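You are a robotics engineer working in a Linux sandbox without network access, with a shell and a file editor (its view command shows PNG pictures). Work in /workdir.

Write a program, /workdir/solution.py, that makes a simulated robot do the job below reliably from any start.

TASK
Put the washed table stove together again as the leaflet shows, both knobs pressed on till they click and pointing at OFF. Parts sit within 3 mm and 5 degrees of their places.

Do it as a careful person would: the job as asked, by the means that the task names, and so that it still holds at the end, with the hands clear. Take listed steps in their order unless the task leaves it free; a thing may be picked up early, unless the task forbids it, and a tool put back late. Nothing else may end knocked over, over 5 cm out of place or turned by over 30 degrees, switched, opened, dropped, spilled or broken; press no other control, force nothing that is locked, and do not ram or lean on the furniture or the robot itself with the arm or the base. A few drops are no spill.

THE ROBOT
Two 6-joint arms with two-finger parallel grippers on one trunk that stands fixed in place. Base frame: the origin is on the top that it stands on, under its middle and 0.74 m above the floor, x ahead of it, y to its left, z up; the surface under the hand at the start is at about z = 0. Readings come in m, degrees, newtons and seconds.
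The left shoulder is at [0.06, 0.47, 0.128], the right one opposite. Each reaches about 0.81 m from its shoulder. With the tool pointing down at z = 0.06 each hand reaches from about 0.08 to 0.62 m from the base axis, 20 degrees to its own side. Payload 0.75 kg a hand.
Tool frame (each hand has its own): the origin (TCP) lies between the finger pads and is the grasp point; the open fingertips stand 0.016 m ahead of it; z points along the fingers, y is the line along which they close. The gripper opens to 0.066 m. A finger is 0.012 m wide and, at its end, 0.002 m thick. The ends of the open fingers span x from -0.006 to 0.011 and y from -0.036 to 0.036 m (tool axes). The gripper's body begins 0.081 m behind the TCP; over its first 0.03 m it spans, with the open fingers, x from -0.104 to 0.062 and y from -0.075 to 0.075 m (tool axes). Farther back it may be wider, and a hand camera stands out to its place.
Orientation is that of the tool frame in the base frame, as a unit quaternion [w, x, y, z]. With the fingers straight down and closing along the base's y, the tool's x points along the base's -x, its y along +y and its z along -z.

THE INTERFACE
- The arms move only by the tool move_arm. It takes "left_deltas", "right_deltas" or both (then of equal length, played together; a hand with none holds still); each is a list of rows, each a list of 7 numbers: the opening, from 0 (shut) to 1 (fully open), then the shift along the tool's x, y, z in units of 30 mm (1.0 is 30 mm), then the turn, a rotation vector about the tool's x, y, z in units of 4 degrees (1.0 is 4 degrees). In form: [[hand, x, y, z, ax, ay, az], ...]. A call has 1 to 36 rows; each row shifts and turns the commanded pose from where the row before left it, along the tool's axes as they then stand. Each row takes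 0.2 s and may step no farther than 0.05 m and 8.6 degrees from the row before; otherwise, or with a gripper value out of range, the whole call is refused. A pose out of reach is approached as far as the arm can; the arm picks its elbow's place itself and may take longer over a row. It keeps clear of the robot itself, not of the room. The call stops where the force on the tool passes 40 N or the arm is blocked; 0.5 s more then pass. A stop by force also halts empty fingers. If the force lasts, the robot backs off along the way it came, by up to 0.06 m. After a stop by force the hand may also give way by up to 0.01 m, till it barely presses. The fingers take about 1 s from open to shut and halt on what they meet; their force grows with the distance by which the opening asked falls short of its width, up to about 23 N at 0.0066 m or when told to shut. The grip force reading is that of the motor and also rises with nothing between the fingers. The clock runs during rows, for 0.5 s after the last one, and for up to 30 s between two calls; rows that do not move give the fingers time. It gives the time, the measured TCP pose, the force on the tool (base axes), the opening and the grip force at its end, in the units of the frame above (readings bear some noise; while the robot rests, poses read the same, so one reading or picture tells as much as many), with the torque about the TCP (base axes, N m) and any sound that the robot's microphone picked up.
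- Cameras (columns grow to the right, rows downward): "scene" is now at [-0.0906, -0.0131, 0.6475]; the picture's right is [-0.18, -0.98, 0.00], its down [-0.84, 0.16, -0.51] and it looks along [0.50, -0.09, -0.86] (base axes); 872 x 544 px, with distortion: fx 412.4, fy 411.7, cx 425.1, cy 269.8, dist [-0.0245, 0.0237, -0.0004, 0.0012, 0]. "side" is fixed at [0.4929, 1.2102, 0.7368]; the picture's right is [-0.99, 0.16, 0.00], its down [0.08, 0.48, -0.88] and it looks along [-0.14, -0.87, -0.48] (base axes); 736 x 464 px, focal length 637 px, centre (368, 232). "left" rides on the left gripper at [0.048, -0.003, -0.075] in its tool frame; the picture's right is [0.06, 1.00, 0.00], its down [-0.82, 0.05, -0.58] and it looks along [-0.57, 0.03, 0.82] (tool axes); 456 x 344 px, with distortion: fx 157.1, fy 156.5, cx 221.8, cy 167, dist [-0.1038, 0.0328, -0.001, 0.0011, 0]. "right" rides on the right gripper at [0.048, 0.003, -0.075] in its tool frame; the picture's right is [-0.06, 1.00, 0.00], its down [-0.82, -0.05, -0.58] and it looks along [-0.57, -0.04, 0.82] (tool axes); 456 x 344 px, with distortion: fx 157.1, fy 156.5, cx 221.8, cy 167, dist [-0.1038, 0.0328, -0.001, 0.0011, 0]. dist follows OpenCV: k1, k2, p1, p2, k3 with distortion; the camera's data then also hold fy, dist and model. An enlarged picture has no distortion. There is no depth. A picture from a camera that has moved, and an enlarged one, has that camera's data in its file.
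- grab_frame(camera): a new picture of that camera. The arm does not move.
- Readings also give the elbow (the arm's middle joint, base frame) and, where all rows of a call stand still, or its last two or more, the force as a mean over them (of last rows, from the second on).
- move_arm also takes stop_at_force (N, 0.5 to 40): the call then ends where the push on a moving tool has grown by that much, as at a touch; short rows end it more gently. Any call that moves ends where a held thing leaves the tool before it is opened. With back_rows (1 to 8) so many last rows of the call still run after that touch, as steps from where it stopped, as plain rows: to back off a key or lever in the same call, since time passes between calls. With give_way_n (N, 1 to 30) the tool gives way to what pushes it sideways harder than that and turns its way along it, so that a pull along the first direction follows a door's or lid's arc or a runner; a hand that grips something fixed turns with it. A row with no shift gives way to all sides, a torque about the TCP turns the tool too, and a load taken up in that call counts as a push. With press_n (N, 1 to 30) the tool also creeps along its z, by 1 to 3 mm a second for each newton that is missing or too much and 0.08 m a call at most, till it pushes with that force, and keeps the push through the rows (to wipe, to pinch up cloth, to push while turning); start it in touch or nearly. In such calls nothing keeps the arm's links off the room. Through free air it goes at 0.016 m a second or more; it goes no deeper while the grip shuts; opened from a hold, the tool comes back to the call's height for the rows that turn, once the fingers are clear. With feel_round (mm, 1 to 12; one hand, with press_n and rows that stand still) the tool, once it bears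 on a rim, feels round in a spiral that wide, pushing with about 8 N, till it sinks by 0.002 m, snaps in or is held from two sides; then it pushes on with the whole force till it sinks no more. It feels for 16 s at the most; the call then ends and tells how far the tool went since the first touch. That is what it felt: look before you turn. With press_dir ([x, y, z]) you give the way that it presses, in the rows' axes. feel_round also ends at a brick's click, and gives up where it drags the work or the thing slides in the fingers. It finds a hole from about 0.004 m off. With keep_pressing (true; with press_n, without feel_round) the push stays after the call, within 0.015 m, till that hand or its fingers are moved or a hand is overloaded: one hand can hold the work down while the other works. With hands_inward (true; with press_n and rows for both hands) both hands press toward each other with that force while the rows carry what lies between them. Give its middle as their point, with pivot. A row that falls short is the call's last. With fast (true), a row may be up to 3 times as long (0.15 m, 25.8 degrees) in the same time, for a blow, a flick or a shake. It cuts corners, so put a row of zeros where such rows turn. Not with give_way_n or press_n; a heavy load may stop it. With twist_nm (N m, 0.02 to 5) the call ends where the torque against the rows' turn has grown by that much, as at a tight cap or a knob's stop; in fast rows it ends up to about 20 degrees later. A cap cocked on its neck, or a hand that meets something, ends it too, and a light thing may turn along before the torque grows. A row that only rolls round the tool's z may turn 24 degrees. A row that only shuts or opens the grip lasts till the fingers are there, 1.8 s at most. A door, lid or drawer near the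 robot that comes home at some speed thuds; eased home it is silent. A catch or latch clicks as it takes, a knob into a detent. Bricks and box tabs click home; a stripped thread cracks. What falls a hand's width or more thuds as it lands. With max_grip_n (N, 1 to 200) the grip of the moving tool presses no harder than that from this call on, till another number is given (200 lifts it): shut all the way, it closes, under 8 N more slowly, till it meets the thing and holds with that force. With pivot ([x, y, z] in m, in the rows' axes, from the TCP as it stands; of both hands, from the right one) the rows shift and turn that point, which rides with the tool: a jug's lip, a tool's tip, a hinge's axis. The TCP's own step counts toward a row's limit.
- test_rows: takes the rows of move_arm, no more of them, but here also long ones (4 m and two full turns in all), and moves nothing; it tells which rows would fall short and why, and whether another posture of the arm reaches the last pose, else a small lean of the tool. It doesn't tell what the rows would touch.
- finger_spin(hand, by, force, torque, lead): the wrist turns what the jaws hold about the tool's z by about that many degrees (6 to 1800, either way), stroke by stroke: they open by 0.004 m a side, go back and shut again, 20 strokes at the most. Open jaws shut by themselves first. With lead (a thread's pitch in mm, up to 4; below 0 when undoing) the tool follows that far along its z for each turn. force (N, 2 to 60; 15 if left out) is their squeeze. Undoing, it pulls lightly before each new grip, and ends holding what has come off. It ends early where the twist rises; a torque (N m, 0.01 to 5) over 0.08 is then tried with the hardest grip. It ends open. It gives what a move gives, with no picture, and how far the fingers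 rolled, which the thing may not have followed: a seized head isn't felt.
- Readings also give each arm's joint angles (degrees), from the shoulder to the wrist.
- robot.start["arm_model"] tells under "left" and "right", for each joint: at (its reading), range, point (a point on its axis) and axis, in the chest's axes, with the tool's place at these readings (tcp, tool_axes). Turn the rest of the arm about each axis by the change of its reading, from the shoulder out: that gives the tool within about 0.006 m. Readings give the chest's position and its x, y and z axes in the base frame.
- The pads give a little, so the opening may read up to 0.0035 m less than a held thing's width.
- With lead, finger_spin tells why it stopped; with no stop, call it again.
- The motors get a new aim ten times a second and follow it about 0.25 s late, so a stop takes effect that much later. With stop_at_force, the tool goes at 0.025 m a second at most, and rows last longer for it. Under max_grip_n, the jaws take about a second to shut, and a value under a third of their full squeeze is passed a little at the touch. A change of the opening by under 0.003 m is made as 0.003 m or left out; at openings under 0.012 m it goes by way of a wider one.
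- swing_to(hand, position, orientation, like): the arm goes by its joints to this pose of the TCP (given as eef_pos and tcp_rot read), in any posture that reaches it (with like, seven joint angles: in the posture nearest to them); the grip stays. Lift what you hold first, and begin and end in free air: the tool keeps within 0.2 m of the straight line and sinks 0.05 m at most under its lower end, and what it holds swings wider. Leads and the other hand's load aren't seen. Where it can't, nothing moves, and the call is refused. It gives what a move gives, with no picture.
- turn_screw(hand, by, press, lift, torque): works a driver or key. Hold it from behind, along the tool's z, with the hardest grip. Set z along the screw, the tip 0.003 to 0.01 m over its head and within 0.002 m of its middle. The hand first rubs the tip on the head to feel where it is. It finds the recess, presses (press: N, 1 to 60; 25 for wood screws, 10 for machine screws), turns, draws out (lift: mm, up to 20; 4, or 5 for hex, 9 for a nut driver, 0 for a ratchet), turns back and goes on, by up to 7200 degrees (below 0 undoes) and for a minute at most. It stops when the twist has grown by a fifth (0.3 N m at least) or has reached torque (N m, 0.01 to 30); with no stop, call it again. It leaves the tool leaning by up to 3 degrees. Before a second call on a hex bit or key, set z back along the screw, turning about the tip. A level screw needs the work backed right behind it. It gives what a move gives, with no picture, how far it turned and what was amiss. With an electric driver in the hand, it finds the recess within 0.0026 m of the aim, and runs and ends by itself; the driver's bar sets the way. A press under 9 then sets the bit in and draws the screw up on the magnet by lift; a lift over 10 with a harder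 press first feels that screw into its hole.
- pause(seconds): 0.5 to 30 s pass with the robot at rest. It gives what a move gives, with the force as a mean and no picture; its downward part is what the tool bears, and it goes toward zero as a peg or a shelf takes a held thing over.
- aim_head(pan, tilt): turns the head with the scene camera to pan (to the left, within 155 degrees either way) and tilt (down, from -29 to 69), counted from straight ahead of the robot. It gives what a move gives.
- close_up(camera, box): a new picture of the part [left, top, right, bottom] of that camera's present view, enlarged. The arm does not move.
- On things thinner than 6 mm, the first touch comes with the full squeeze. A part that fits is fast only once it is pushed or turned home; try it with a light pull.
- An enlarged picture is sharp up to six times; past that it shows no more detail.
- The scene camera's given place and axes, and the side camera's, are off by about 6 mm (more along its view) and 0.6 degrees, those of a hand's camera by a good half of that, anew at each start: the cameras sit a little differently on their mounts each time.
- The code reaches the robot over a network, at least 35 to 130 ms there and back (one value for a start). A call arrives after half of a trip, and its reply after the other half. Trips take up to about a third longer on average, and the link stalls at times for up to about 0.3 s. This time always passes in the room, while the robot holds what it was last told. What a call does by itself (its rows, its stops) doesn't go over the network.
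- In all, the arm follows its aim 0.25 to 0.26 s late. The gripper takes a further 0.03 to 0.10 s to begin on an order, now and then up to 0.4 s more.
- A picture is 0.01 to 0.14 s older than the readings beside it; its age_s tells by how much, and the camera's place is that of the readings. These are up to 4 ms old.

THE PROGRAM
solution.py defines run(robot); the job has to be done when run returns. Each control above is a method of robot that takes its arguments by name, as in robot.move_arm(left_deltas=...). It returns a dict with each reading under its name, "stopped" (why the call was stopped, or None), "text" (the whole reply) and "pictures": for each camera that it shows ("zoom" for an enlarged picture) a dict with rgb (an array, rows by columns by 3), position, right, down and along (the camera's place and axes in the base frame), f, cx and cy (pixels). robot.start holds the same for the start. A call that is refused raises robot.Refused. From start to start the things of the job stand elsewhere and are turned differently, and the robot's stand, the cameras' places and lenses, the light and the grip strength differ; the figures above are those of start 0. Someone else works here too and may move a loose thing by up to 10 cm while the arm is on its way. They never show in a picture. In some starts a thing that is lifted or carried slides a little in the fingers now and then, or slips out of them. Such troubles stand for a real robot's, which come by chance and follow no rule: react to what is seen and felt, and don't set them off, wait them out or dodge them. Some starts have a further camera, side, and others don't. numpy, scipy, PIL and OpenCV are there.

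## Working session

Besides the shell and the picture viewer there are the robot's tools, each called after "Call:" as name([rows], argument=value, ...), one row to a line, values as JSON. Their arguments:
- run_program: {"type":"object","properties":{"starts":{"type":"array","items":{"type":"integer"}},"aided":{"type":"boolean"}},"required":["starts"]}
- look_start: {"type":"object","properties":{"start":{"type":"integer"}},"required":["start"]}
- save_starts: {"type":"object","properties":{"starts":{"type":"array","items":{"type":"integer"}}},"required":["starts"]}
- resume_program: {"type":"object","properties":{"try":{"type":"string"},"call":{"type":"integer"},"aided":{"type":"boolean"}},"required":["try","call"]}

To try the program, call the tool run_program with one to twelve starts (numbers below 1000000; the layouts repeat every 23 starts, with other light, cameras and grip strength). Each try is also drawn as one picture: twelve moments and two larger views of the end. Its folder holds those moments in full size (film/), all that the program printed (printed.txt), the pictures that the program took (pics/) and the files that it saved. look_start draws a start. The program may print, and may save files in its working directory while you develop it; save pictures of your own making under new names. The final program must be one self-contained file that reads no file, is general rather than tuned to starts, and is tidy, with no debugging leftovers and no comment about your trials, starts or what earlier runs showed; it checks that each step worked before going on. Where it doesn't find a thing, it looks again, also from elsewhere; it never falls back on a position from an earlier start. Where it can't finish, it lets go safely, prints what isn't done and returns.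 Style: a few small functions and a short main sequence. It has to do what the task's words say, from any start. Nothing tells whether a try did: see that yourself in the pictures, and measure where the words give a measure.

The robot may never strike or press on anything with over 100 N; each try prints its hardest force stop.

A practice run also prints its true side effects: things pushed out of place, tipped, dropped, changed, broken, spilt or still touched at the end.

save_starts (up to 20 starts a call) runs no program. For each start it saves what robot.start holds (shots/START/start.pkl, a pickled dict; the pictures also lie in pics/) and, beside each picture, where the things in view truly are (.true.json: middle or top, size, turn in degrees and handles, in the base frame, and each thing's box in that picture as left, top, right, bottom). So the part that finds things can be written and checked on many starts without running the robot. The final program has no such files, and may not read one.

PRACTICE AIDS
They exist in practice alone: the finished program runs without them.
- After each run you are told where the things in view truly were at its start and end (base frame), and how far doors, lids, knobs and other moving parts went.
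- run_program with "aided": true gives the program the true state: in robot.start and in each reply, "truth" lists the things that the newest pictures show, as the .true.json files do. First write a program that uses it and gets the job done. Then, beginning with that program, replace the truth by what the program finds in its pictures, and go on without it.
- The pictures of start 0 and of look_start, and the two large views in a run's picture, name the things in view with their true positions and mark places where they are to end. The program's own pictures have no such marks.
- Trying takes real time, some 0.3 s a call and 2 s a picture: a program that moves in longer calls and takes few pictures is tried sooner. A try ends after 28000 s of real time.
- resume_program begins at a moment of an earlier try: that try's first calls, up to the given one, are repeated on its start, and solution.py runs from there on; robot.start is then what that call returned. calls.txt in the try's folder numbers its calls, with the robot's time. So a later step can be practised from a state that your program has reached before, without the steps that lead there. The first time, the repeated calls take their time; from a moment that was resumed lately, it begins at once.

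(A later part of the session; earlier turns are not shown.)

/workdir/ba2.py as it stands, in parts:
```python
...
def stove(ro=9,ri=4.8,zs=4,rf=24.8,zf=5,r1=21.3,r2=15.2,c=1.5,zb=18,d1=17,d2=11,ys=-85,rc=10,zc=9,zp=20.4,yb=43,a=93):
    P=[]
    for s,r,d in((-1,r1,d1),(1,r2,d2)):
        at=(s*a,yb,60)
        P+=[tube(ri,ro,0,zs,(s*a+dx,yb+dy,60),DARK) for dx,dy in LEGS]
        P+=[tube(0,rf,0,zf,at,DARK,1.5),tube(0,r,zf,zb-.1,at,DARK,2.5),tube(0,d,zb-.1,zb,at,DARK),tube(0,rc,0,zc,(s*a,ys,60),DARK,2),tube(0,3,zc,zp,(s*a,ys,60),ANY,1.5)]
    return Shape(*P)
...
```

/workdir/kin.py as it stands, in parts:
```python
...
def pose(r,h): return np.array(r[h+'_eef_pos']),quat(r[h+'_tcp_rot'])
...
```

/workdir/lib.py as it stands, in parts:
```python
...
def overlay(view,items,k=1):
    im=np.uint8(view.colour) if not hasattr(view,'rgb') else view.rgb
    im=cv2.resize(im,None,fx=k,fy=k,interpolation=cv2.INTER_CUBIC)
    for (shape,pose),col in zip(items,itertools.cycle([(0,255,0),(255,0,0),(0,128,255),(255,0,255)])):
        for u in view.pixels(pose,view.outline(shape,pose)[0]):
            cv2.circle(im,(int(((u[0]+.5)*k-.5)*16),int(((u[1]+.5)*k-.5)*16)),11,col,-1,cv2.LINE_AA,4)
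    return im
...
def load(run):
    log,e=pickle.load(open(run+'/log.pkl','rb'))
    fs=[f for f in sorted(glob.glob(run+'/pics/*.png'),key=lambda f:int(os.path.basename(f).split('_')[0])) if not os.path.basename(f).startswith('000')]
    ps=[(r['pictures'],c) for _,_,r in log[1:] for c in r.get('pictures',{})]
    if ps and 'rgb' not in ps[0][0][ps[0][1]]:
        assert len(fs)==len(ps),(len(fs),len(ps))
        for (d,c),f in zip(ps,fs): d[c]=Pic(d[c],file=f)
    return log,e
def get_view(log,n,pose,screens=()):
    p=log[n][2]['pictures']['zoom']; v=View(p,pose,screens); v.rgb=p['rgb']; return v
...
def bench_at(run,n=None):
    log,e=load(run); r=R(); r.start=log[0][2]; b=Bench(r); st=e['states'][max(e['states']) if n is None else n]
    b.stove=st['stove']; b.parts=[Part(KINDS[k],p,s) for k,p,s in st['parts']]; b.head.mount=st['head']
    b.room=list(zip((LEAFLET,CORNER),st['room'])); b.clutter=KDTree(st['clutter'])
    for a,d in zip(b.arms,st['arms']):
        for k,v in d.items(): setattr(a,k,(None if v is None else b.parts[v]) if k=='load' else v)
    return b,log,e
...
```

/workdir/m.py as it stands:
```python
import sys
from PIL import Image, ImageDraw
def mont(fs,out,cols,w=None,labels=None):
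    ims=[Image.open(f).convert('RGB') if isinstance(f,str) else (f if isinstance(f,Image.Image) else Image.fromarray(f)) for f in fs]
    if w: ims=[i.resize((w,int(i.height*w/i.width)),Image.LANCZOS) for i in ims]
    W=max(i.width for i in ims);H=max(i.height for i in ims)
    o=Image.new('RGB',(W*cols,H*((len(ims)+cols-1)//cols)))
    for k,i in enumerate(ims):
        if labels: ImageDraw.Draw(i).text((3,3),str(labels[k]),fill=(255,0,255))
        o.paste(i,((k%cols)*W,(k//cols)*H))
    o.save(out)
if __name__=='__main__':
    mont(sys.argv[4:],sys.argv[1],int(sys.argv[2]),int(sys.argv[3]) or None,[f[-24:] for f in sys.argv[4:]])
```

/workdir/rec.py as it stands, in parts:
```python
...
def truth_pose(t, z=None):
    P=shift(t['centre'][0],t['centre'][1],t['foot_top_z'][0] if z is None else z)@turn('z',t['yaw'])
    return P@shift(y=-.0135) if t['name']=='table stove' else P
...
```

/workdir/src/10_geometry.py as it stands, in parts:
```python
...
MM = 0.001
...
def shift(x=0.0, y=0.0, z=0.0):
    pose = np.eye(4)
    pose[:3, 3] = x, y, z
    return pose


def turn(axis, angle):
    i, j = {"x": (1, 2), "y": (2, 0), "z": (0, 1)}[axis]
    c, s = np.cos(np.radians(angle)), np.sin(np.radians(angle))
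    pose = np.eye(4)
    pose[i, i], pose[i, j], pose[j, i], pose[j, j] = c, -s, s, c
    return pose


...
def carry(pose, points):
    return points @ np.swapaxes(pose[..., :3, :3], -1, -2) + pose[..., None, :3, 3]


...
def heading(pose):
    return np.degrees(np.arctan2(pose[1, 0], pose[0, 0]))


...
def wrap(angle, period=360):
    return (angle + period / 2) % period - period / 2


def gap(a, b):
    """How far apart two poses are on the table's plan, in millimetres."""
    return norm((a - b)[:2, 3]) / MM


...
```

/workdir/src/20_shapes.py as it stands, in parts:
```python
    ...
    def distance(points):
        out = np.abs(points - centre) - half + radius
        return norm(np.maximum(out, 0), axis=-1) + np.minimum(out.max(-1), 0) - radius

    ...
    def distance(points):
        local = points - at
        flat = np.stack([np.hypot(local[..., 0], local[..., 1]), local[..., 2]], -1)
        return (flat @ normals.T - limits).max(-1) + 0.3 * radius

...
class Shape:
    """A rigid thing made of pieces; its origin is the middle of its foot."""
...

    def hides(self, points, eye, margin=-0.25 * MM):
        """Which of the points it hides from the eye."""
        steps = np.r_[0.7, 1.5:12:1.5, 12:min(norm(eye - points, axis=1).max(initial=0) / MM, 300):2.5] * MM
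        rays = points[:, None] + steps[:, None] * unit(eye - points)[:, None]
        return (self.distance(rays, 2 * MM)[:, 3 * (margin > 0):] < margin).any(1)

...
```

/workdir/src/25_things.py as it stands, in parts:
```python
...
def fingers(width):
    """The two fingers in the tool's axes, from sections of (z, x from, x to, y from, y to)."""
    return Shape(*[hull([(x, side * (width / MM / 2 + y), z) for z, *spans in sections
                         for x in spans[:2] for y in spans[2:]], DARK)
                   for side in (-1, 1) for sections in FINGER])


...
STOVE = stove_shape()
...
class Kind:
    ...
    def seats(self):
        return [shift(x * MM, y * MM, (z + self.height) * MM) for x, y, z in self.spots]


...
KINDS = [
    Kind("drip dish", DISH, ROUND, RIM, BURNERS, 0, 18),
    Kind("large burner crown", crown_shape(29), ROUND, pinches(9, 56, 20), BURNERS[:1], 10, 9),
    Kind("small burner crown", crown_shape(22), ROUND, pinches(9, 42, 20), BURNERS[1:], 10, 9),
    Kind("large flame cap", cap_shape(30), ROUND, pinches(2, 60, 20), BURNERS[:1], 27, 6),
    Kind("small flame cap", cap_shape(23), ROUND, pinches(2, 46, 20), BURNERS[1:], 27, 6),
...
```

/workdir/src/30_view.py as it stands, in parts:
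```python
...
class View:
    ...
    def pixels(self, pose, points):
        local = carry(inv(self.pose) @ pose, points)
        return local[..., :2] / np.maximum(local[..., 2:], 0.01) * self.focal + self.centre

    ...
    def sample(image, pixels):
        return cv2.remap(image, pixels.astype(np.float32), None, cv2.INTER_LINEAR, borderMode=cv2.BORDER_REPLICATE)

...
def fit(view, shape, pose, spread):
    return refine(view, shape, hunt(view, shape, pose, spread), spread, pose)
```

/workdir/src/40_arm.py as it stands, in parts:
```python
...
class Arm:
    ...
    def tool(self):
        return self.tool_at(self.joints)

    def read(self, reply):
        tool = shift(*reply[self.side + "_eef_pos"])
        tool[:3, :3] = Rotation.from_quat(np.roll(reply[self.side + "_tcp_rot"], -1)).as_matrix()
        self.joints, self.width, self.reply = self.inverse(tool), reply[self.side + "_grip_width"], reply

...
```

View /workdir/v/a.png

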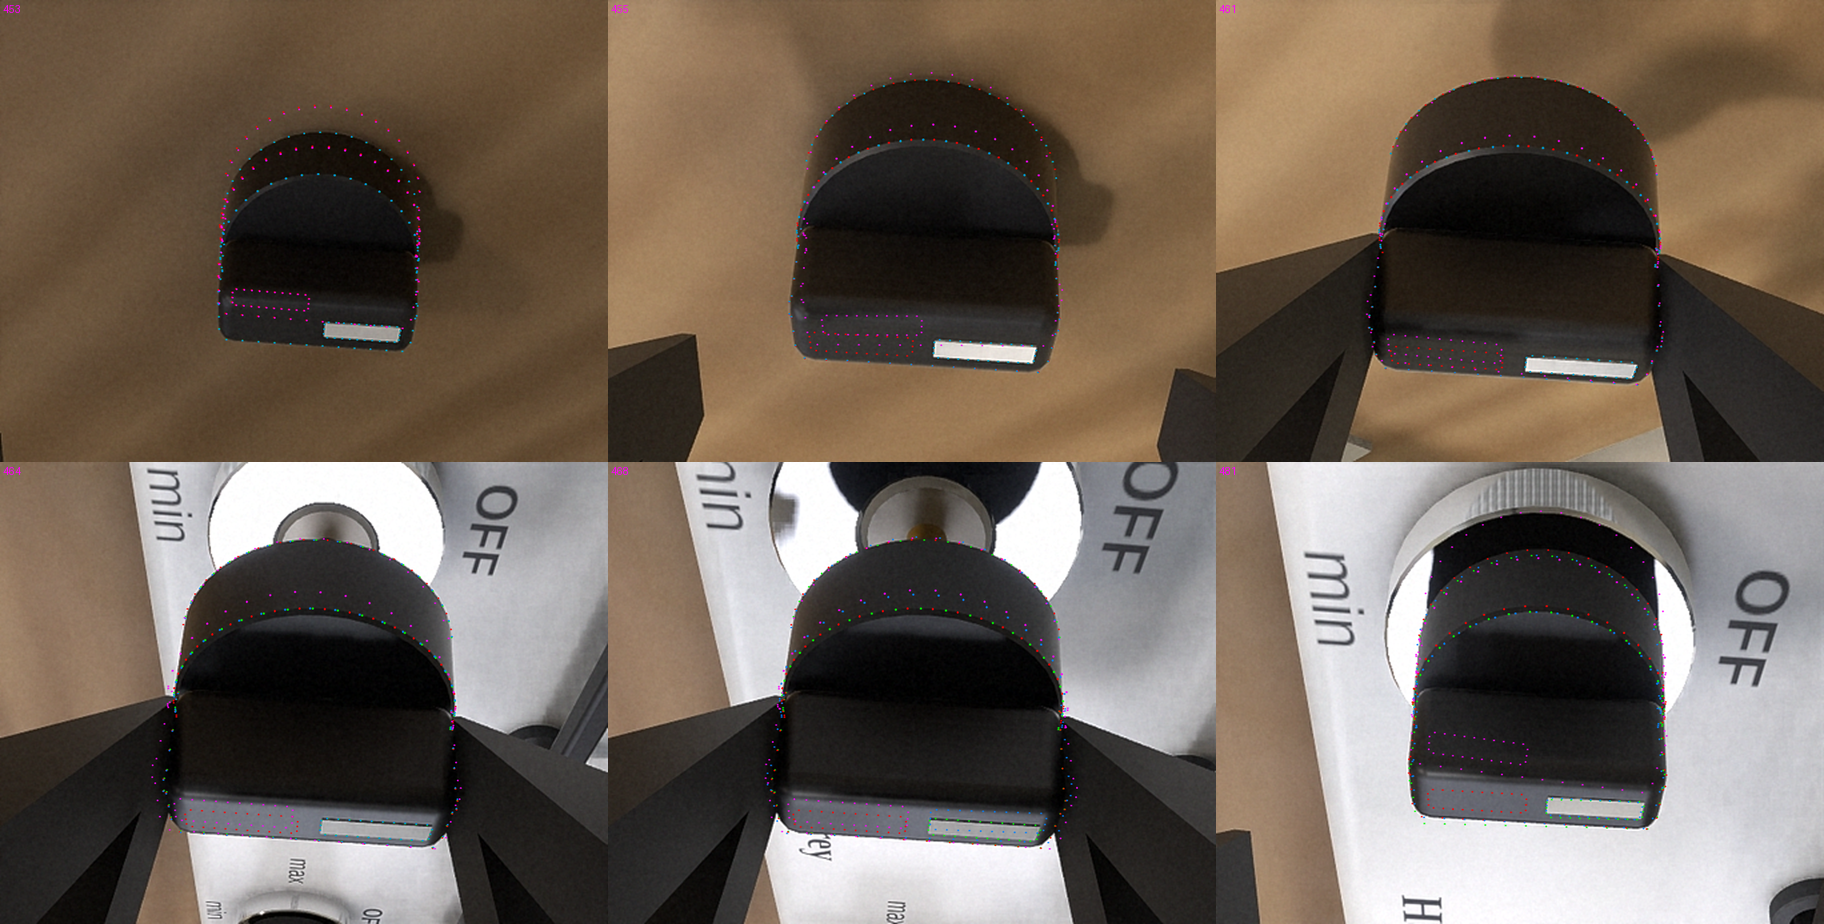

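```bash
cd /workdir && cp -r src src_old2 && python3 - <<'E'
import re
p='src/20_shapes.py'; s=open(p).read()
s=s.replace('''    def hides(self, points, eye,''','''    def placed(self, pose):
        """The shape as a piece of a larger one that is only looked at, standing in it at that pose."""
        edges = self.edges.copy()
        edges[:, :12] = (edges[:, :12].reshape(-1, 4, 3) @ pose[:3, :3].T).reshape(-1, 12)
        edges[:, :3] += pose[:3, 3]
        return edges, lambda points: self.distance(carry(inv(pose), points), 3 * MM)

    def hides(self, points, eye,''')
open(p,'w').write(s)
E
cat > a31.py <<'E'
exec(open('/workdir/lib.py').read())
import time
def built(b,parts): return Shape(STOVE.placed(np.eye(4)),*[p.kind.shape.placed(inv(b.stove)@p.pose) for p in parts])
for run in sys.argv[1:]:
    log,e=load(run); ns=sorted(e['states']); print(run)
    for n,(name,k,r) in enumerate(log):
        if name!='close_up' or k['camera']=='scene' or n<123: continue
        if n+2>=len(log) or log[n+2][0]!='close_up' or log[n+1][0]!='move_arm': continue
        F=[f for f in e['fits'] if f[0]==n]; G=[f for f in e['fits'] if f[0]==n+2]
        if any(f[1]!='stove' for f in F) or not G or G[0][4][2,3]<.06: continue
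        b,_,_=bench_at(run,max(m for m in ns if m<=n)); arm=b.arms[k['camera']=='right']; arm.read(log[n-1][2])
        kind=[k for k in KINDS if k.name==G[0][1]][0]; held=max(G[:2 if kind.snaps else 1],key=lambda f:f[5])[4]
        T=[t for t in log[n+2][2]['truth'] if t['name']==kind.name]; S=[t for t in log[n][2]['truth'] if t['name']=='table stove']
        if not T or not S: continue
        t=min(T,key=lambda t:norm(t['centre'][:2]-held[:2,3])); cam=(carry(held,np.array([[0,0,t['size'][2]/2]]))[0]-t['centre'])*1000
        seat=min(kind.seats(),key=lambda s:gap(b.stove@s,held)); true=truth_pose(S[0],0)@seat
        seated=[p for p in b.parts if p.seat is not None]; same=[p for p in seated if gap(p.pose,b.stove@seat)<5]
        hold=(kind.shape,shift(z=.010)@held)
        out=f'{n} {kind.name[:11]:11s} cam {cam[:2]} none {((b.stove@seat-true)[:3,3]*1000-cam)[:2]}'
        for parts in ([],same,seated):
            v=get_view(log,n,arm.tool@arm.mount,[(fingers(arm.width),arm.tool),hold]+[(p.kind.shape,p.pose) for p in seated if p not in parts])
            m=fit(v,built(b,parts),b.stove,(1.5,1.5,.75,.3,.3,.3))
            out+=f' | {m.share:.2f} {m.count:3d} {((m.pose@seat-true)[:3,3]*1000-cam)[:2]}'
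        print(out)
E
python3 a31.py runs/015_start{29,30,31,32} 2>&1 | cut -c1-170
```

```text
runs/015_start29
138 drip dish   cam [-0.3  0.9] none [-0.4 -0.3] | 0.83 320 [ 0.5 -0.0] | 0.83 320 [ 0.5 -0.0] | 0.83 320 [ 0.5 -0.0]
169 drip dish   cam [-1.1 -0.6] none [ 0.5  0.3] | 0.74 202 [-0.2  0.0] | 0.74 202 [-0.2  0.0] | 0.73 202 [-0.2 -0.0]
200 large burne cam [-1.2 -0.1] none [ 0.5  0.7] | 0.72 116 [ 0.4  0.5] | 0.71 284 [ 1.0  0.6] | 0.71 284 [ 1.0  0.6]
229 small burne cam [-1.5 -0.8] none [ 0.9  0.6] | 0.85 281 [ 0.8  0.4] | 0.89 516 [ 0.8  0.8] | 0.88 533 [ 0.8  0.8]
280 large flame cam [ 0.0  0.7] none [-0.7 -0.1] | 0.94 200 [-0.5 -0.0] | 0.93 413 [ 0.1  0.2] | 0.93 413 [ 0.1  0.2]
308 small flame cam [-1.1 -1.2] none [ 0.4  1.0] | 0.84 235 [ 0.3  0.5] | 0.76 467 [ 0.4  0.9] | 0.71 586 [ 0.4  0.9]
336 pan stand   cam [-1.1 -0.1] none [ 0.4 -0.1] | 0.95 150 [ 0.6 -0.0] | 0.89 416 [ 0.7  0.3] | 0.89 523 [ 0.7  0.3]
386 pan stand   cam [-0.8 -0.2] none [ 0.1  0.8] | 0.94 114 [ 0.1  1.0] | 0.82 283 [ 0.6  1.2] | 0.82 283 [ 0.6  1.2]
414 knob bezel  cam [-0.5  0.3] none [-0.7 -0.5] | 0.76 165 [-0.7  0.4] | 0.76 165 [-0.7  0.4] | 0.66 603 [-0.1  0.4]
446 knob bezel  cam [-1.4  0.6] none [ 0.1  0.0] | 0.35  50 [-0.4  2.1] | 0.35  50 [-0.4  2.1] | 0.59 266 [ 0.5  0.5]
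460 knob bezel  cam [-1.1  0.7] none [-0.2 -0.1] | 0.49  71 [-0.0  0.6] | 0.49  71 [-0.0  0.6] | 0.63 298 [ 0.0  0.7]
492 stove knob  cam [-1.2  0.1] none [-0.0  0.5] | 1.00  16 [-0.0  0.8] | 0.71  59 [-0.1  0.9] | 0.69 151 [ 0.6  1.1]
594 stove knob  cam [-0.1 -0.6] none [-8.1 -0.4] | 0.57  84 [-1.4  1.1] | 0.60 126 [-1.5 -0.0] | 0.57 511 [-1.5  0.3]
629 stove knob  cam [-1.4  0.4] none [-6.8 -1.5] | 0.83  53 [-0.4 -1.2] | 0.76  81 [-0.7 -1.2] | 0.38 185 [-4.1 -1.5]
639 stove knob  cam [-1.0  1.1] none [-7.2 -2.1] | 0.79  50 [-0.9 -2.1] | 0.72  76 [-1.3 -2.3] | 0.36 180 [-5.3 -2.2]
671 stove knob  cam [-1.7 -0.3] none [-6.5  0.2] | 0.82  51 [-0.5  0.2] | 0.73  77 [-0.7  0.2] | 0.47 246 [-1.0  0.0]
702 stove knob  cam [-1.8  0.5] none [-6.4 -0.5] | 0.85  52 [-0.6 -1.1] | 0.73  75 [-0.8 -1.2] | 0.38 183 [-4.8 -1.6]
733 stove knob  cam [-0.9  1.1] none [-4.6  0.6] | 0.82  45 [ 0.7 -0.3] | 0.77  75 [ 0.4 -0.4] | 0.37 189 [-4.4 -0.4]
764 stove knob  cam [-1.4  0.4] none [-4.1  1.2] | 0.79  48 [ 1.3  0.5] | 0.70  71 [ 1.1  0.5] | 0.35 168 [-3.1 -0.0]
774 stove knob  cam [-1.7  0.6] none [-3.8  1.1] | 0.34  23 [-1.6  0.7] | 0.71  77 [ 1.0 -0.1] | 0.36 183 [-3.0 -0.4]
784 stove knob  cam [-1.6  0.3] none [-3.9  1.4] | 0.32  23 [-1.8  1.2] | 0.79  81 [ 1.1  0.3] | 0.32 154 [-3.3  0.2]
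1011 stove knob  cam [-1.5 -0.6] none [ 3.5 -0.2] | 0.32  31 [-0.8  2.2] | 0.35  50 [-0.3  2.1] | 0.58 293 [ 1.7  1.4]
1020 stove knob  cam [-1.8  0.2] none [ 3.8 -1.0] | 0.33  32 [-0.8  1.3] | 0.36  50 [ 0.6  1.6] | 0.59 288 [ 2.3  0.8]
1029 stove knob  cam [-2.1 -0.5] none [ 4.1 -0.4] | 0.32  31 [ 0.3  2.2] | 0.35  49 [ 0.9  1.8] | 0.59 300 [ 2.4  1.2]
runs/015_start30
138 drip dish   cam [ 0.0  0.3] none [-0.2  0.6] | 0.77 162 [-0.3  0.5] | 0.77 162 [-0.3  0.5] | 0.77 162 [-0.3  0.5]
169 drip dish   cam [-0.3  1.2] none [-0.0 -0.3] | 0.75 184 [-0.5  0.1] | 0.75 184 [-0.5  0.1] | 0.76 342 [-0.5  0.2]
200 large burne cam [ 0.6  1.7] none [-0.8 -0.8] | 0.77 185 [-1.3 -0.5] | 0.83 383 [-1.6 -0.8] | 0.82 494 [-1.6 -0.8]
229 small burne cam [-0.6  0.2] none [ 0.4  0.7] | 0.81 231 [ 0.0  0.7] | 0.86 462 [ 0.0  1.2] | 0.86 462 [ 0.0  1.2]
258 large flame cam [ 0.4  0.5] none [-0.7  0.4] | 0.81 271 [-0.7  0.0] | 0.86 484 [-1.4 -0.3] | 0.84 647 [-1.3 -0.3]
286 small flame cam [-0.0  1.5] none [-0.2 -0.6] | 0.83 238 [-1.0 -0.7] | 0.87 512 [-0.9 -0.3] | 0.87 512 [-0.9 -0.3]
314 pan stand   cam [-0.5  1.5] none [ 0.3 -0.6] | 0.88 157 [ 0.1 -0.9] | 0.80 382 [ 0.1 -0.3] | 0.80 453 [ 0.1 -0.3]
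342 pan stand   cam [ 1.0  0.2] none [-1.3  0.7] | 0.82  99 [-1.3  0.9] | 0.80 276 [-1.7  0.4] | 0.80 276 [-1.7  0.4]
runs/015_start31
243 drip dish   cam [ 0.5 -1.4] none [ 0.5  0.9] | 0.78 132 [ 0.3  0.3] | 0.78 132 [ 0.3  0.3] | 0.78 132 [ 0.3  0.3]
274 drip dish   cam [-0.6 -1.1] none [ 2.1  0.6] | 0.81 108 [ 1.7  0.2] | 0.81 108 [ 1.7  0.2] | 0.72 127 [ 1.8  0.1]
305 large burne cam [ 0.3 -0.6] none [ 0.6  0.1] | 0.92 218 [ 0.2 -0.2] | 0.90 333 [ 0.3 -0.5] | 0.90 333 [ 0.3 -0.5]
335 small burne cam [ 0.5  0.3] none [ 1.0 -0.8] | 0.88 195 [ 0.7 -0.6] | 0.80 364 [ 0.8  0.3] | 0.81 509 [ 0.8  0.3]
364 large flame cam [ 0.6 -0.6] none [ 0.3  0.1] | 0.86 164 [ 0.4  0.3] | 0.74 371 [ 0.3 -0.3] | 0.74 371 [ 0.3 -0.3]
392 small flame cam [-0.0 -0.4] none [ 1.6 -0.1] | 0.85 129 [ 1.1 -0.0] | 0.84 418 [ 1.0  0.9] | 0.84 418 [ 1.0  0.9]
420 pan stand   cam [ 0.8 -1.0] none [ 0.8  0.5] | 0.85 129 [ 0.5  0.4] | 0.86 370 [ 0.8  1.4] | 0.86 451 [ 0.8  1.3]
448 pan stand   cam [ 0.5 -0.7] none [ 0.4  0.1] | 0.95 103 [-0.1 -0.0] | 0.84 280 [-0.1 -0.6] | 0.84 280 [-0.1 -0.6]
476 knob bezel  cam [ 0.2 -0.1] none [ 0.7 -0.9] | 0.67  45 [-0.2 -1.0] | 0.67  45 [-0.2 -1.0] | 0.49 157 [-0.8 -0.7]
508 knob bezel  cam [ 0.0  0.2] none [ 1.6 -1.2] | 0.44  32 [ 2.6  2.0] | 0.44  32 [ 2.6  2.0] | 0.54 189 [ 1.1 -1.0]
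521 knob bezel  cam [ 0.0 -0.1] none [ 1.6 -0.8] | 0.43  35 [ 1.2  3.8] | 0.43  35 [ 1.2  3.8] | 0.52 196 [ 1.6  0.0]
533 knob bezel  cam [-0.4 -0.0] none [ 2.0 -0.9] | 0.36  23 [ 1.8  3.2] | 0.36  23 [ 1.8  3.2] | 0.53 186 [ 1.1 -0.9]
565 stove knob  cam [ 0.2 -0.4] none [ 1.4 -0.6] | 0.00   0 [ 1.4 -0.6] | 0.83  39 [ 1.0 -0.4] | 0.60 274 [ 1.2 -0.5]
600 stove knob  cam [ 0.1 -0.1] none [ 0.8 -0.9] | 0.37  14 [ 3.2 -2.4] | 0.32  22 [ 3.1 -1.7] | 0.51 225 [-0.1 -0.6]
610 stove knob  cam [ 0.0 -0.1] none [ 0.9 -0.9] | 0.45  17 [ 3.5 -2.8] | 0.38  25 [ 3.2 -2.5] | 0.54 237 [ 0.1 -0.7]
620 stove knob  cam [-0.2 -0.3] none [ 1.1 -0.7] | 0.44  17 [ 4.0 -1.2] | 0.43  28 [ 3.9 -1.3] | 0.55 236 [ 0.5 -0.7]
703 stove knob  cam [ 0.1  0.3] none [10.5 -4.7] | 0.00   0 [ 3.8 -3.9] | 0.57  32 [ 8.6 -2.4] | 0.43 200 [ 3.9 -1.6]
713 stove knob  cam [ 0.2  0.5] none [10.4 -5.0] | 0.00   0 [  4.6 -10.0] | 0.79  33 [ 1.5 -2.0] | 0.55 262 [ 0.5 -0.6]
723 stove knob  cam [ 0.1 -0.4] none [10.4 -4.0] | 0.00   0 [ 3.7 -3.8] | 0.68  28 [ 1.5 -1.1] | 0.47 214 [ 3.6 -0.6]
802 stove knob  cam [-0.0 -0.4] none [ 1.4 -0.3] | 0.00   0 [-0.7 -0.2] | 0.87  48 [ 1.1 -0.5] | 0.59 276 [ 0.1  0.4]
812 stove knob  cam [-0.5 -0.2] none [ 1.8 -0.5] | 0.00   0 [ 1.8 -0.5] | 0.86  43 [ 1.5 -0.6] | 0.60 283 [ 0.5  0.4]
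822 stove knob  cam [-0.0 -0.1] none [ 1.4 -0.7] | 0.00   0 [ 1.4 -0.7] | 0.92  46 [ 0.9 -0.9] | 0.57 260 [-0.2  0.1]
runs/015_start32
138 drip dish   cam [-0.0  0.4] none [-0.2  0.7] | 0.72 168 [ 0.1  0.4] | 0.72 168 [ 0.1  0.4] | 0.72 168 [ 0.1  0.4]
169 drip dish   cam [ 0.5  1.1] none [-0.9  0.0] | 0.87 176 [-0.3  0.3] | 0.87 176 [-0.3  0.3] | 0.84 326 [-0.2  0.3]
200 large burne cam [ 0.9  1.6] none [-1.3 -0.5] | 0.82 269 [-1.2 -0.4] | 0.77 389 [-1.0 -1.0] | 0.78 529 [-1.0 -1.0]
229 small burne cam [ 0.1  0.7] none [-0.3  0.4] | 0.88 288 [-0.4  0.4] | 0.81 472 [ 0.1 -0.5] | 0.79 575 [ 0.1 -0.5]
258 large flame cam [ 1.1  0.7] none [-1.5  0.4] | 0.87 262 [-1.3  0.6] | 0.80 420 [-1.3 -0.1] | 0.81 620 [-1.3 -0.0]
286 small flame cam [-0.2  1.4] none [-0.1 -0.3] | 0.87 302 [ 0.1 -0.4] | 0.85 543 [ 0.5 -1.3] | 0.80 629 [ 0.4 -1.2]
314 pan stand   cam [ 0.1  1.2] none [-0.4 -0.1] | 0.95 165 [-0.3 -0.3] | 0.86 394 [-0.0 -1.3] | 0.85 460 [-0.0 -1.3]
342 pan stand   cam [ 1.0  0.9] none [-1.4  0.2] | 0.97 109 [-1.0  0.2] | 0.77 238 [-0.7 -0.8] | 0.77 238 [-0.7 -0.8]
370 knob bezel  cam [-0.4  2.1] none [ 0.2 -1.1] | 0.64  83 [ 0.0 -0.6] | 0.64  83 [ 0.0 -0.6] | 0.63 662 [ 0.5  0.2]
402 knob bezel  cam [-0.1  1.1] none [-0.3 -0.1] | 0.70 114 [-0.1 -0.0] | 0.70 114 [-0.1 -0.0] | 0.66 339 [ 0.2 -0.5]
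434 stove knob  cam [ 0.6  2.2] none [-0.9 -1.2] | 0.92  23 [-0.5 -1.4] | 1.00  47 [-0.9 -1.0] | 0.73 159 [-0.8 -0.3]
466 stove knob  cam [ 1.5  0.9] none [-1.9  0.1] | 0.72  73 [-1.3  0.8] | 0.72 118 [-1.5  0.4] | 0.66 654 [-1.4  0.2]
504 stove knob  cam [ 0.5  0.9] none [-0.9  0.1] | 0.72  54 [-0.9 -0.1] | 0.71  84 [-0.8 -0.1] | 0.68 603 [-0.6 -0.4]
```

```bash
cd /workdir && cat > a32.py <<'E'
exec(open('/workdir/lib.py').read())
ims=[]
for run,n in [('29',446),('31',508),('31',476),('31',610),('32',370),('32',466)]:
    run='runs/015_start'+run; log,e=load(run); ns=sorted(e['states']); k=log[n][1]
    b,_,_=bench_at(run,max(m for m in ns if m<=n)); arm=b.arms[k['camera']=='right']; arm.read(log[n-1][2])
    G=[f for f in e['fits'] if f[0]==n+2]; kind=[k for k in KINDS if k.name==G[0][1]][0]; held=G[0][4]
    seated=[p for p in b.parts if p.seat is not None]
    v=get_view(log,n,arm.tool@arm.mount,[(fingers(arm.width),arm.tool),(kind.shape,shift(z=.01)@held)]+[(p.kind.shape,p.pose) for p in seated])
    m=fit(v,STOVE,b.stove,(1.5,1.5,.75,.3,.3,.3))
    ims.append(overlay(v,[(STOVE,b.stove),(STOVE,m.pose)],2))
mont(ims,'v/a.png',2,912,list(range(6)))
E
python3 a32.py
```

```text
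(no output)
```

View /workdir/v/a.png

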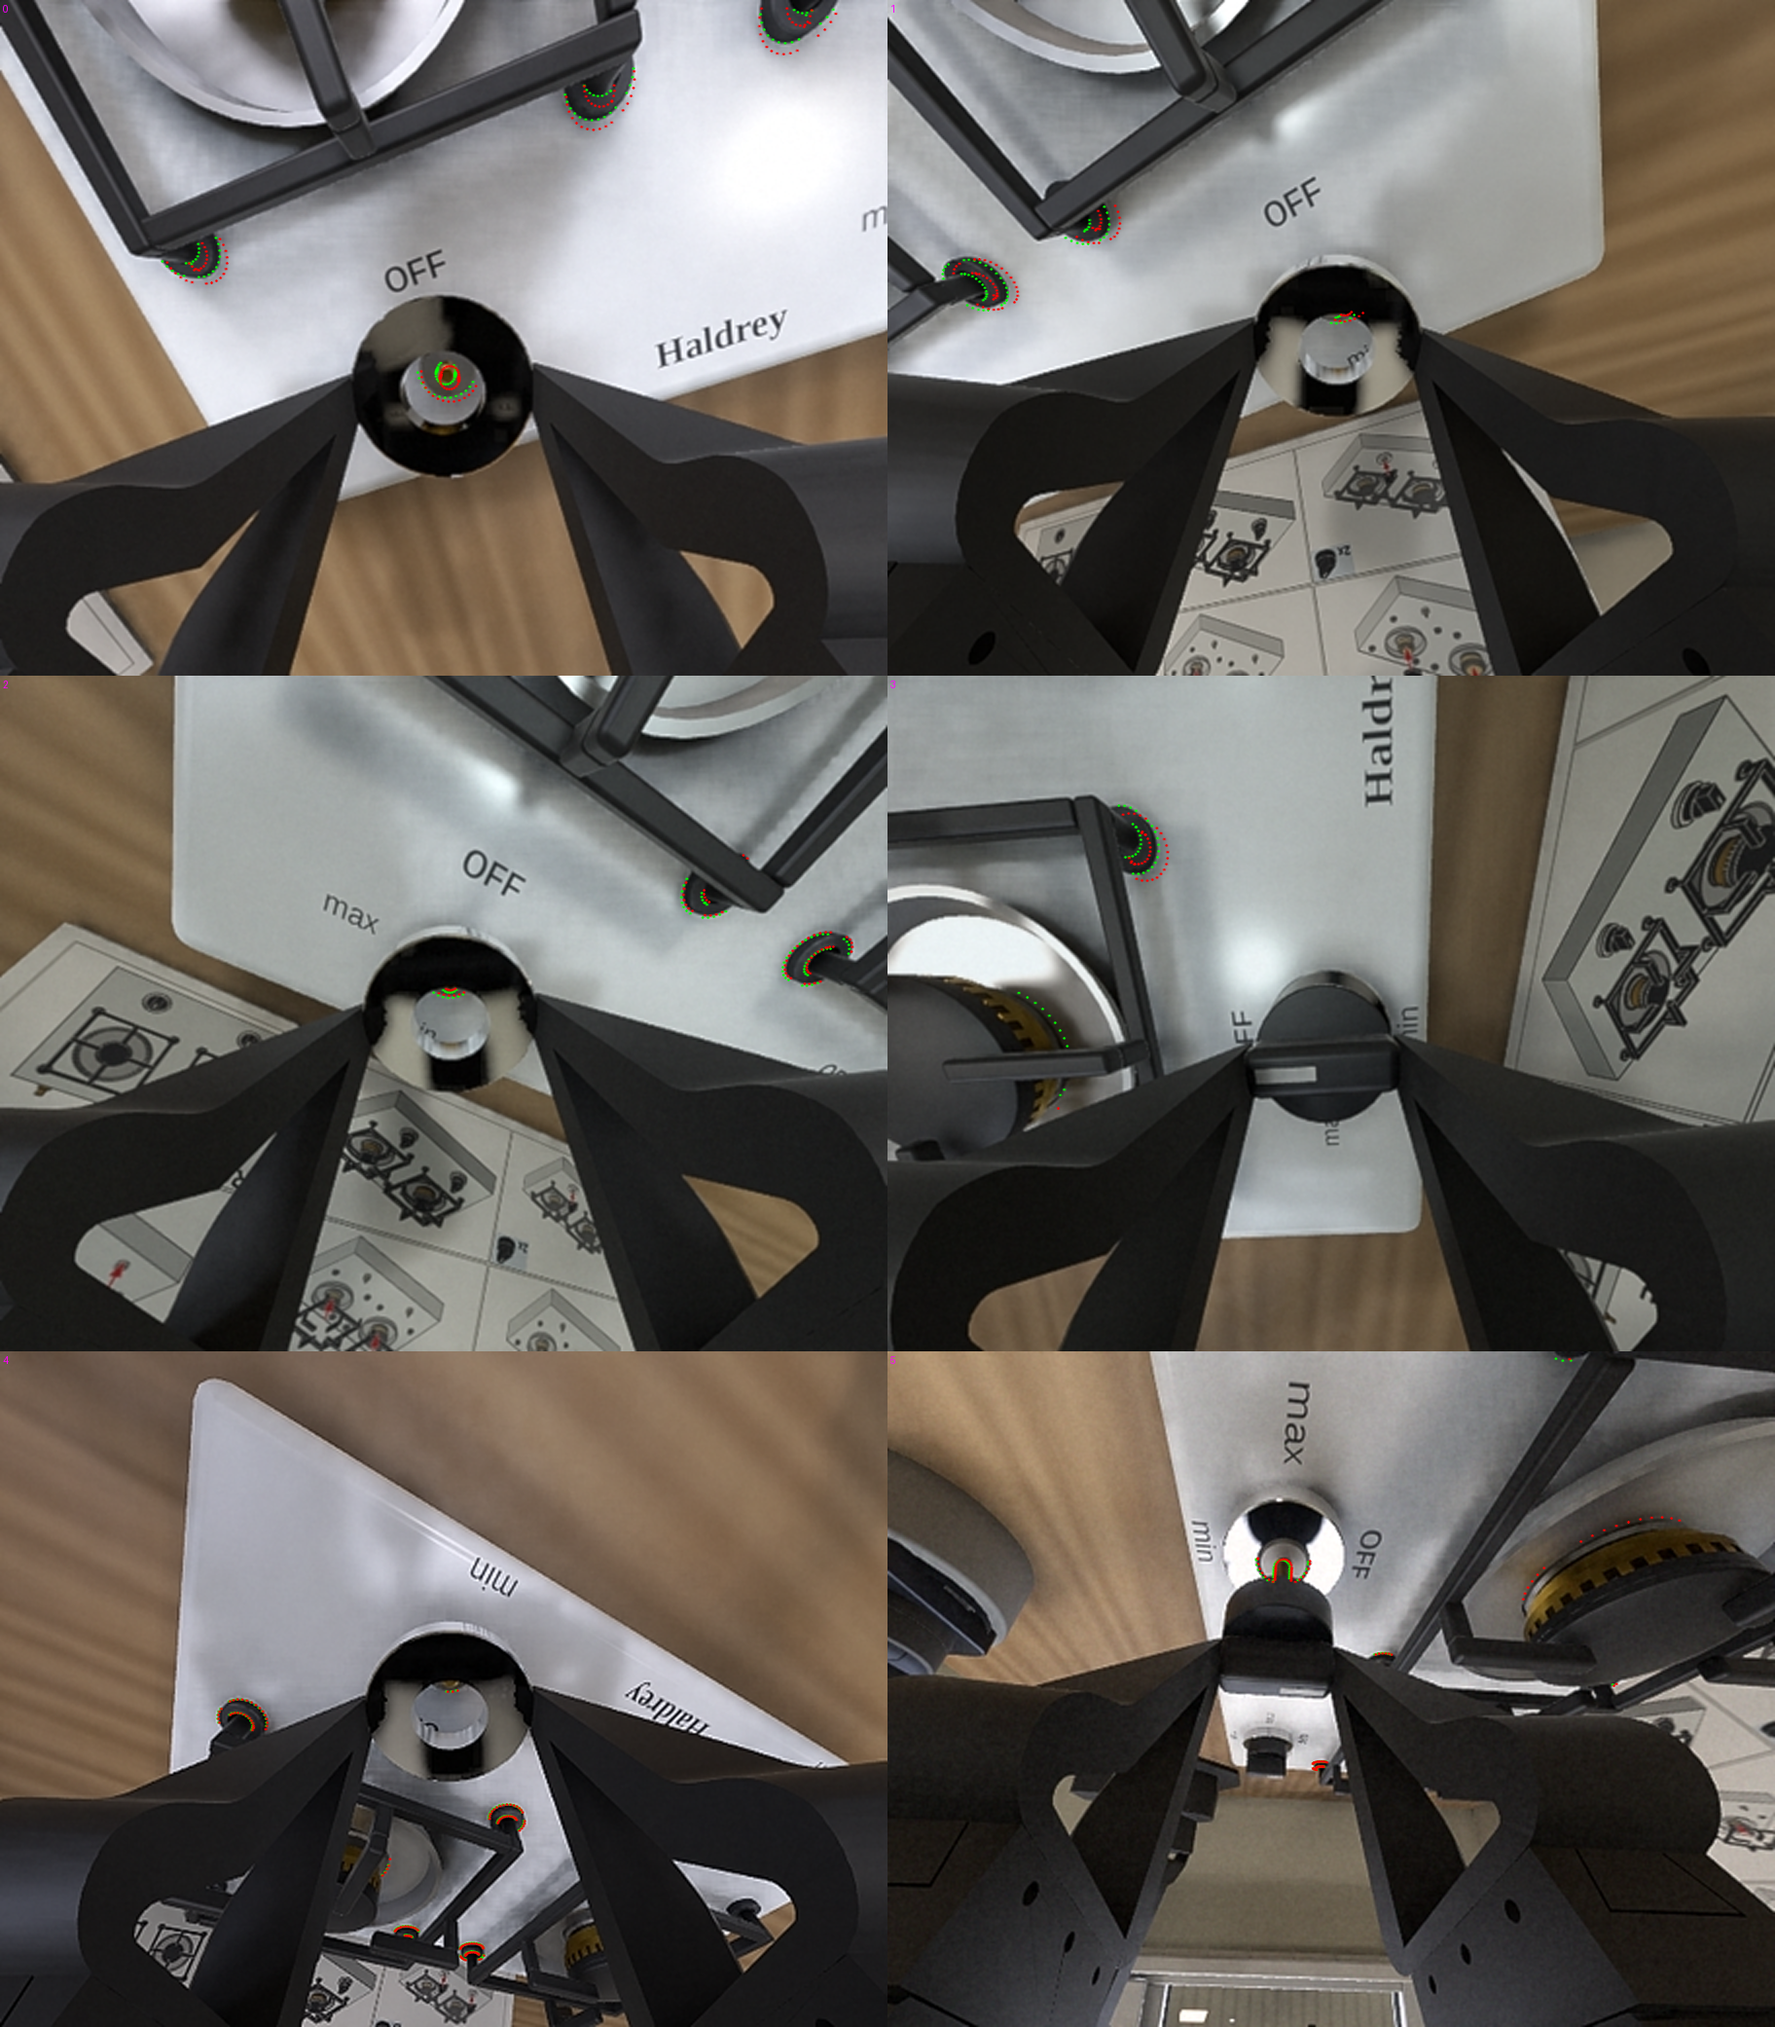

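```bash
cd /workdir && cat > a33.py <<'E'
exec(open('/workdir/lib.py').read())
LINE=np.array([(0,y*MM,27.9*MM) for y in range(4,13)])
for run in sorted(glob.glob('runs/01[2-5]_start*')):
    log,e=load(run); out=[]
    for n in sorted({f[0] for f in e['fits'] if f[1]=='stove knob'}):
        F=[f for f in e['fits'] if f[0]==n and f[1]=='stove knob']; f=max(F,key=lambda f:f[5])
        T=[t for t in log[n][2].get('truth') or [] if t['name']=='stove knob' and norm(t['centre'][:2]-f[4][:2,3])<.005]
        if not T: continue
        dy=wrap(heading(f[4])-T[0]['yaw'])
        if abs(wrap(dy,180))>10: out.append('Y'); continue
        pose=f[4]@turn('z',180*(abs(dy)>90)); v=get_view(log,n,f[2])
        a,b=(v.sample(v.colour,v.pixels(pose@turn('z',y),LINE)[None]).mean() for y in (0,180))
        out.append(f"{'h' if log[n][1]['camera']=='scene' else ''}{a:.0f}/{b:.0f}")
    print(run,' '.join(out))
E
python3 a33.py
```

```text
Traceback (most recent call last):
  File "/workdir/a33.py", line 4, in <module>
    log,e=load(run); out=[]
          ~~~~^^^^^
  File "<string>", line 16, in load
FileNotFoundError: [Errno 2] No such file or directory: 'runs/012_start0/log.pkl'
```

```bash
cd /workdir && sed -i "s#glob.glob('runs/01\[2-5\]_start\*')#[os.path.dirname(p) for p in glob.glob('runs/01[2-5]_start*/log.pkl')]#" a33.py && python3 a33.py
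```

```text
runs/013_start17 145/27 151/34 133/25 144/31 130/26 163/56 228/51 207/39 131/24 110/10 104/9
runs/013_start3 173/50 186/42 178/42 208/38 196/36 222/41 198/40 197/39 192/33 153/69 170/82
runs/014_start23 h110/21
runs/014_start24 h181/36
runs/014_start25 Y
runs/014_start26 h239/47
runs/014_start27 h166/28 h191/36
runs/014_start28 h248/46
runs/015_start29 h212/41 Y 177/37 124/36 93/42 116/25 117/26 200/49 Y Y 199/43 205/34 184/33 119/25 155/104 162/104 176/78 212/34 196/27 172/19 180/20 165/19 155/16 159/18 197/32 223/37 198/28 174/20 184/21 159/19 216/36 218/35 175/24 157/16 179/20 161/19 228/38 207/33 203/28 167/19 175/19 166/19 211/34 235/39 186/26 154/16 179/21 164/20 155/17 149/17 171/20 159/19 h234/49 201/45 192/36 183/41 187/22 h234/50 189/43 186/36 163/36 182/21 h234/50 199/45 197/40 173/39 177/21 161/19 179/22 155/18 162/19 156/18
runs/015_start30 h107/19 h144/28
runs/015_start31 h101/20 h178/33 h100/19 h178/33 170/38 153/29 126/23 82/6 84/8 163/36 121/25 106/22 76/16 123/37 123/38 116/35 117/35 116/35 133/41 h187/46 171/35 142/23 104/23 83/6 75/5 74/5 70/5 73/6 70/6 h177/49 140/27 130/23 110/14 74/6 65/5 67/5 70/6 67/5 66/5 150/30
runs/015_start32 h175/33 h103/18 137/38 114/32 69/22 114/22 103/16 161/88 156/34 224/52 210/54 172/123 163/107 192/107 185/34 160/44 150/46 123/53 121/52 114/47 168/47
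```

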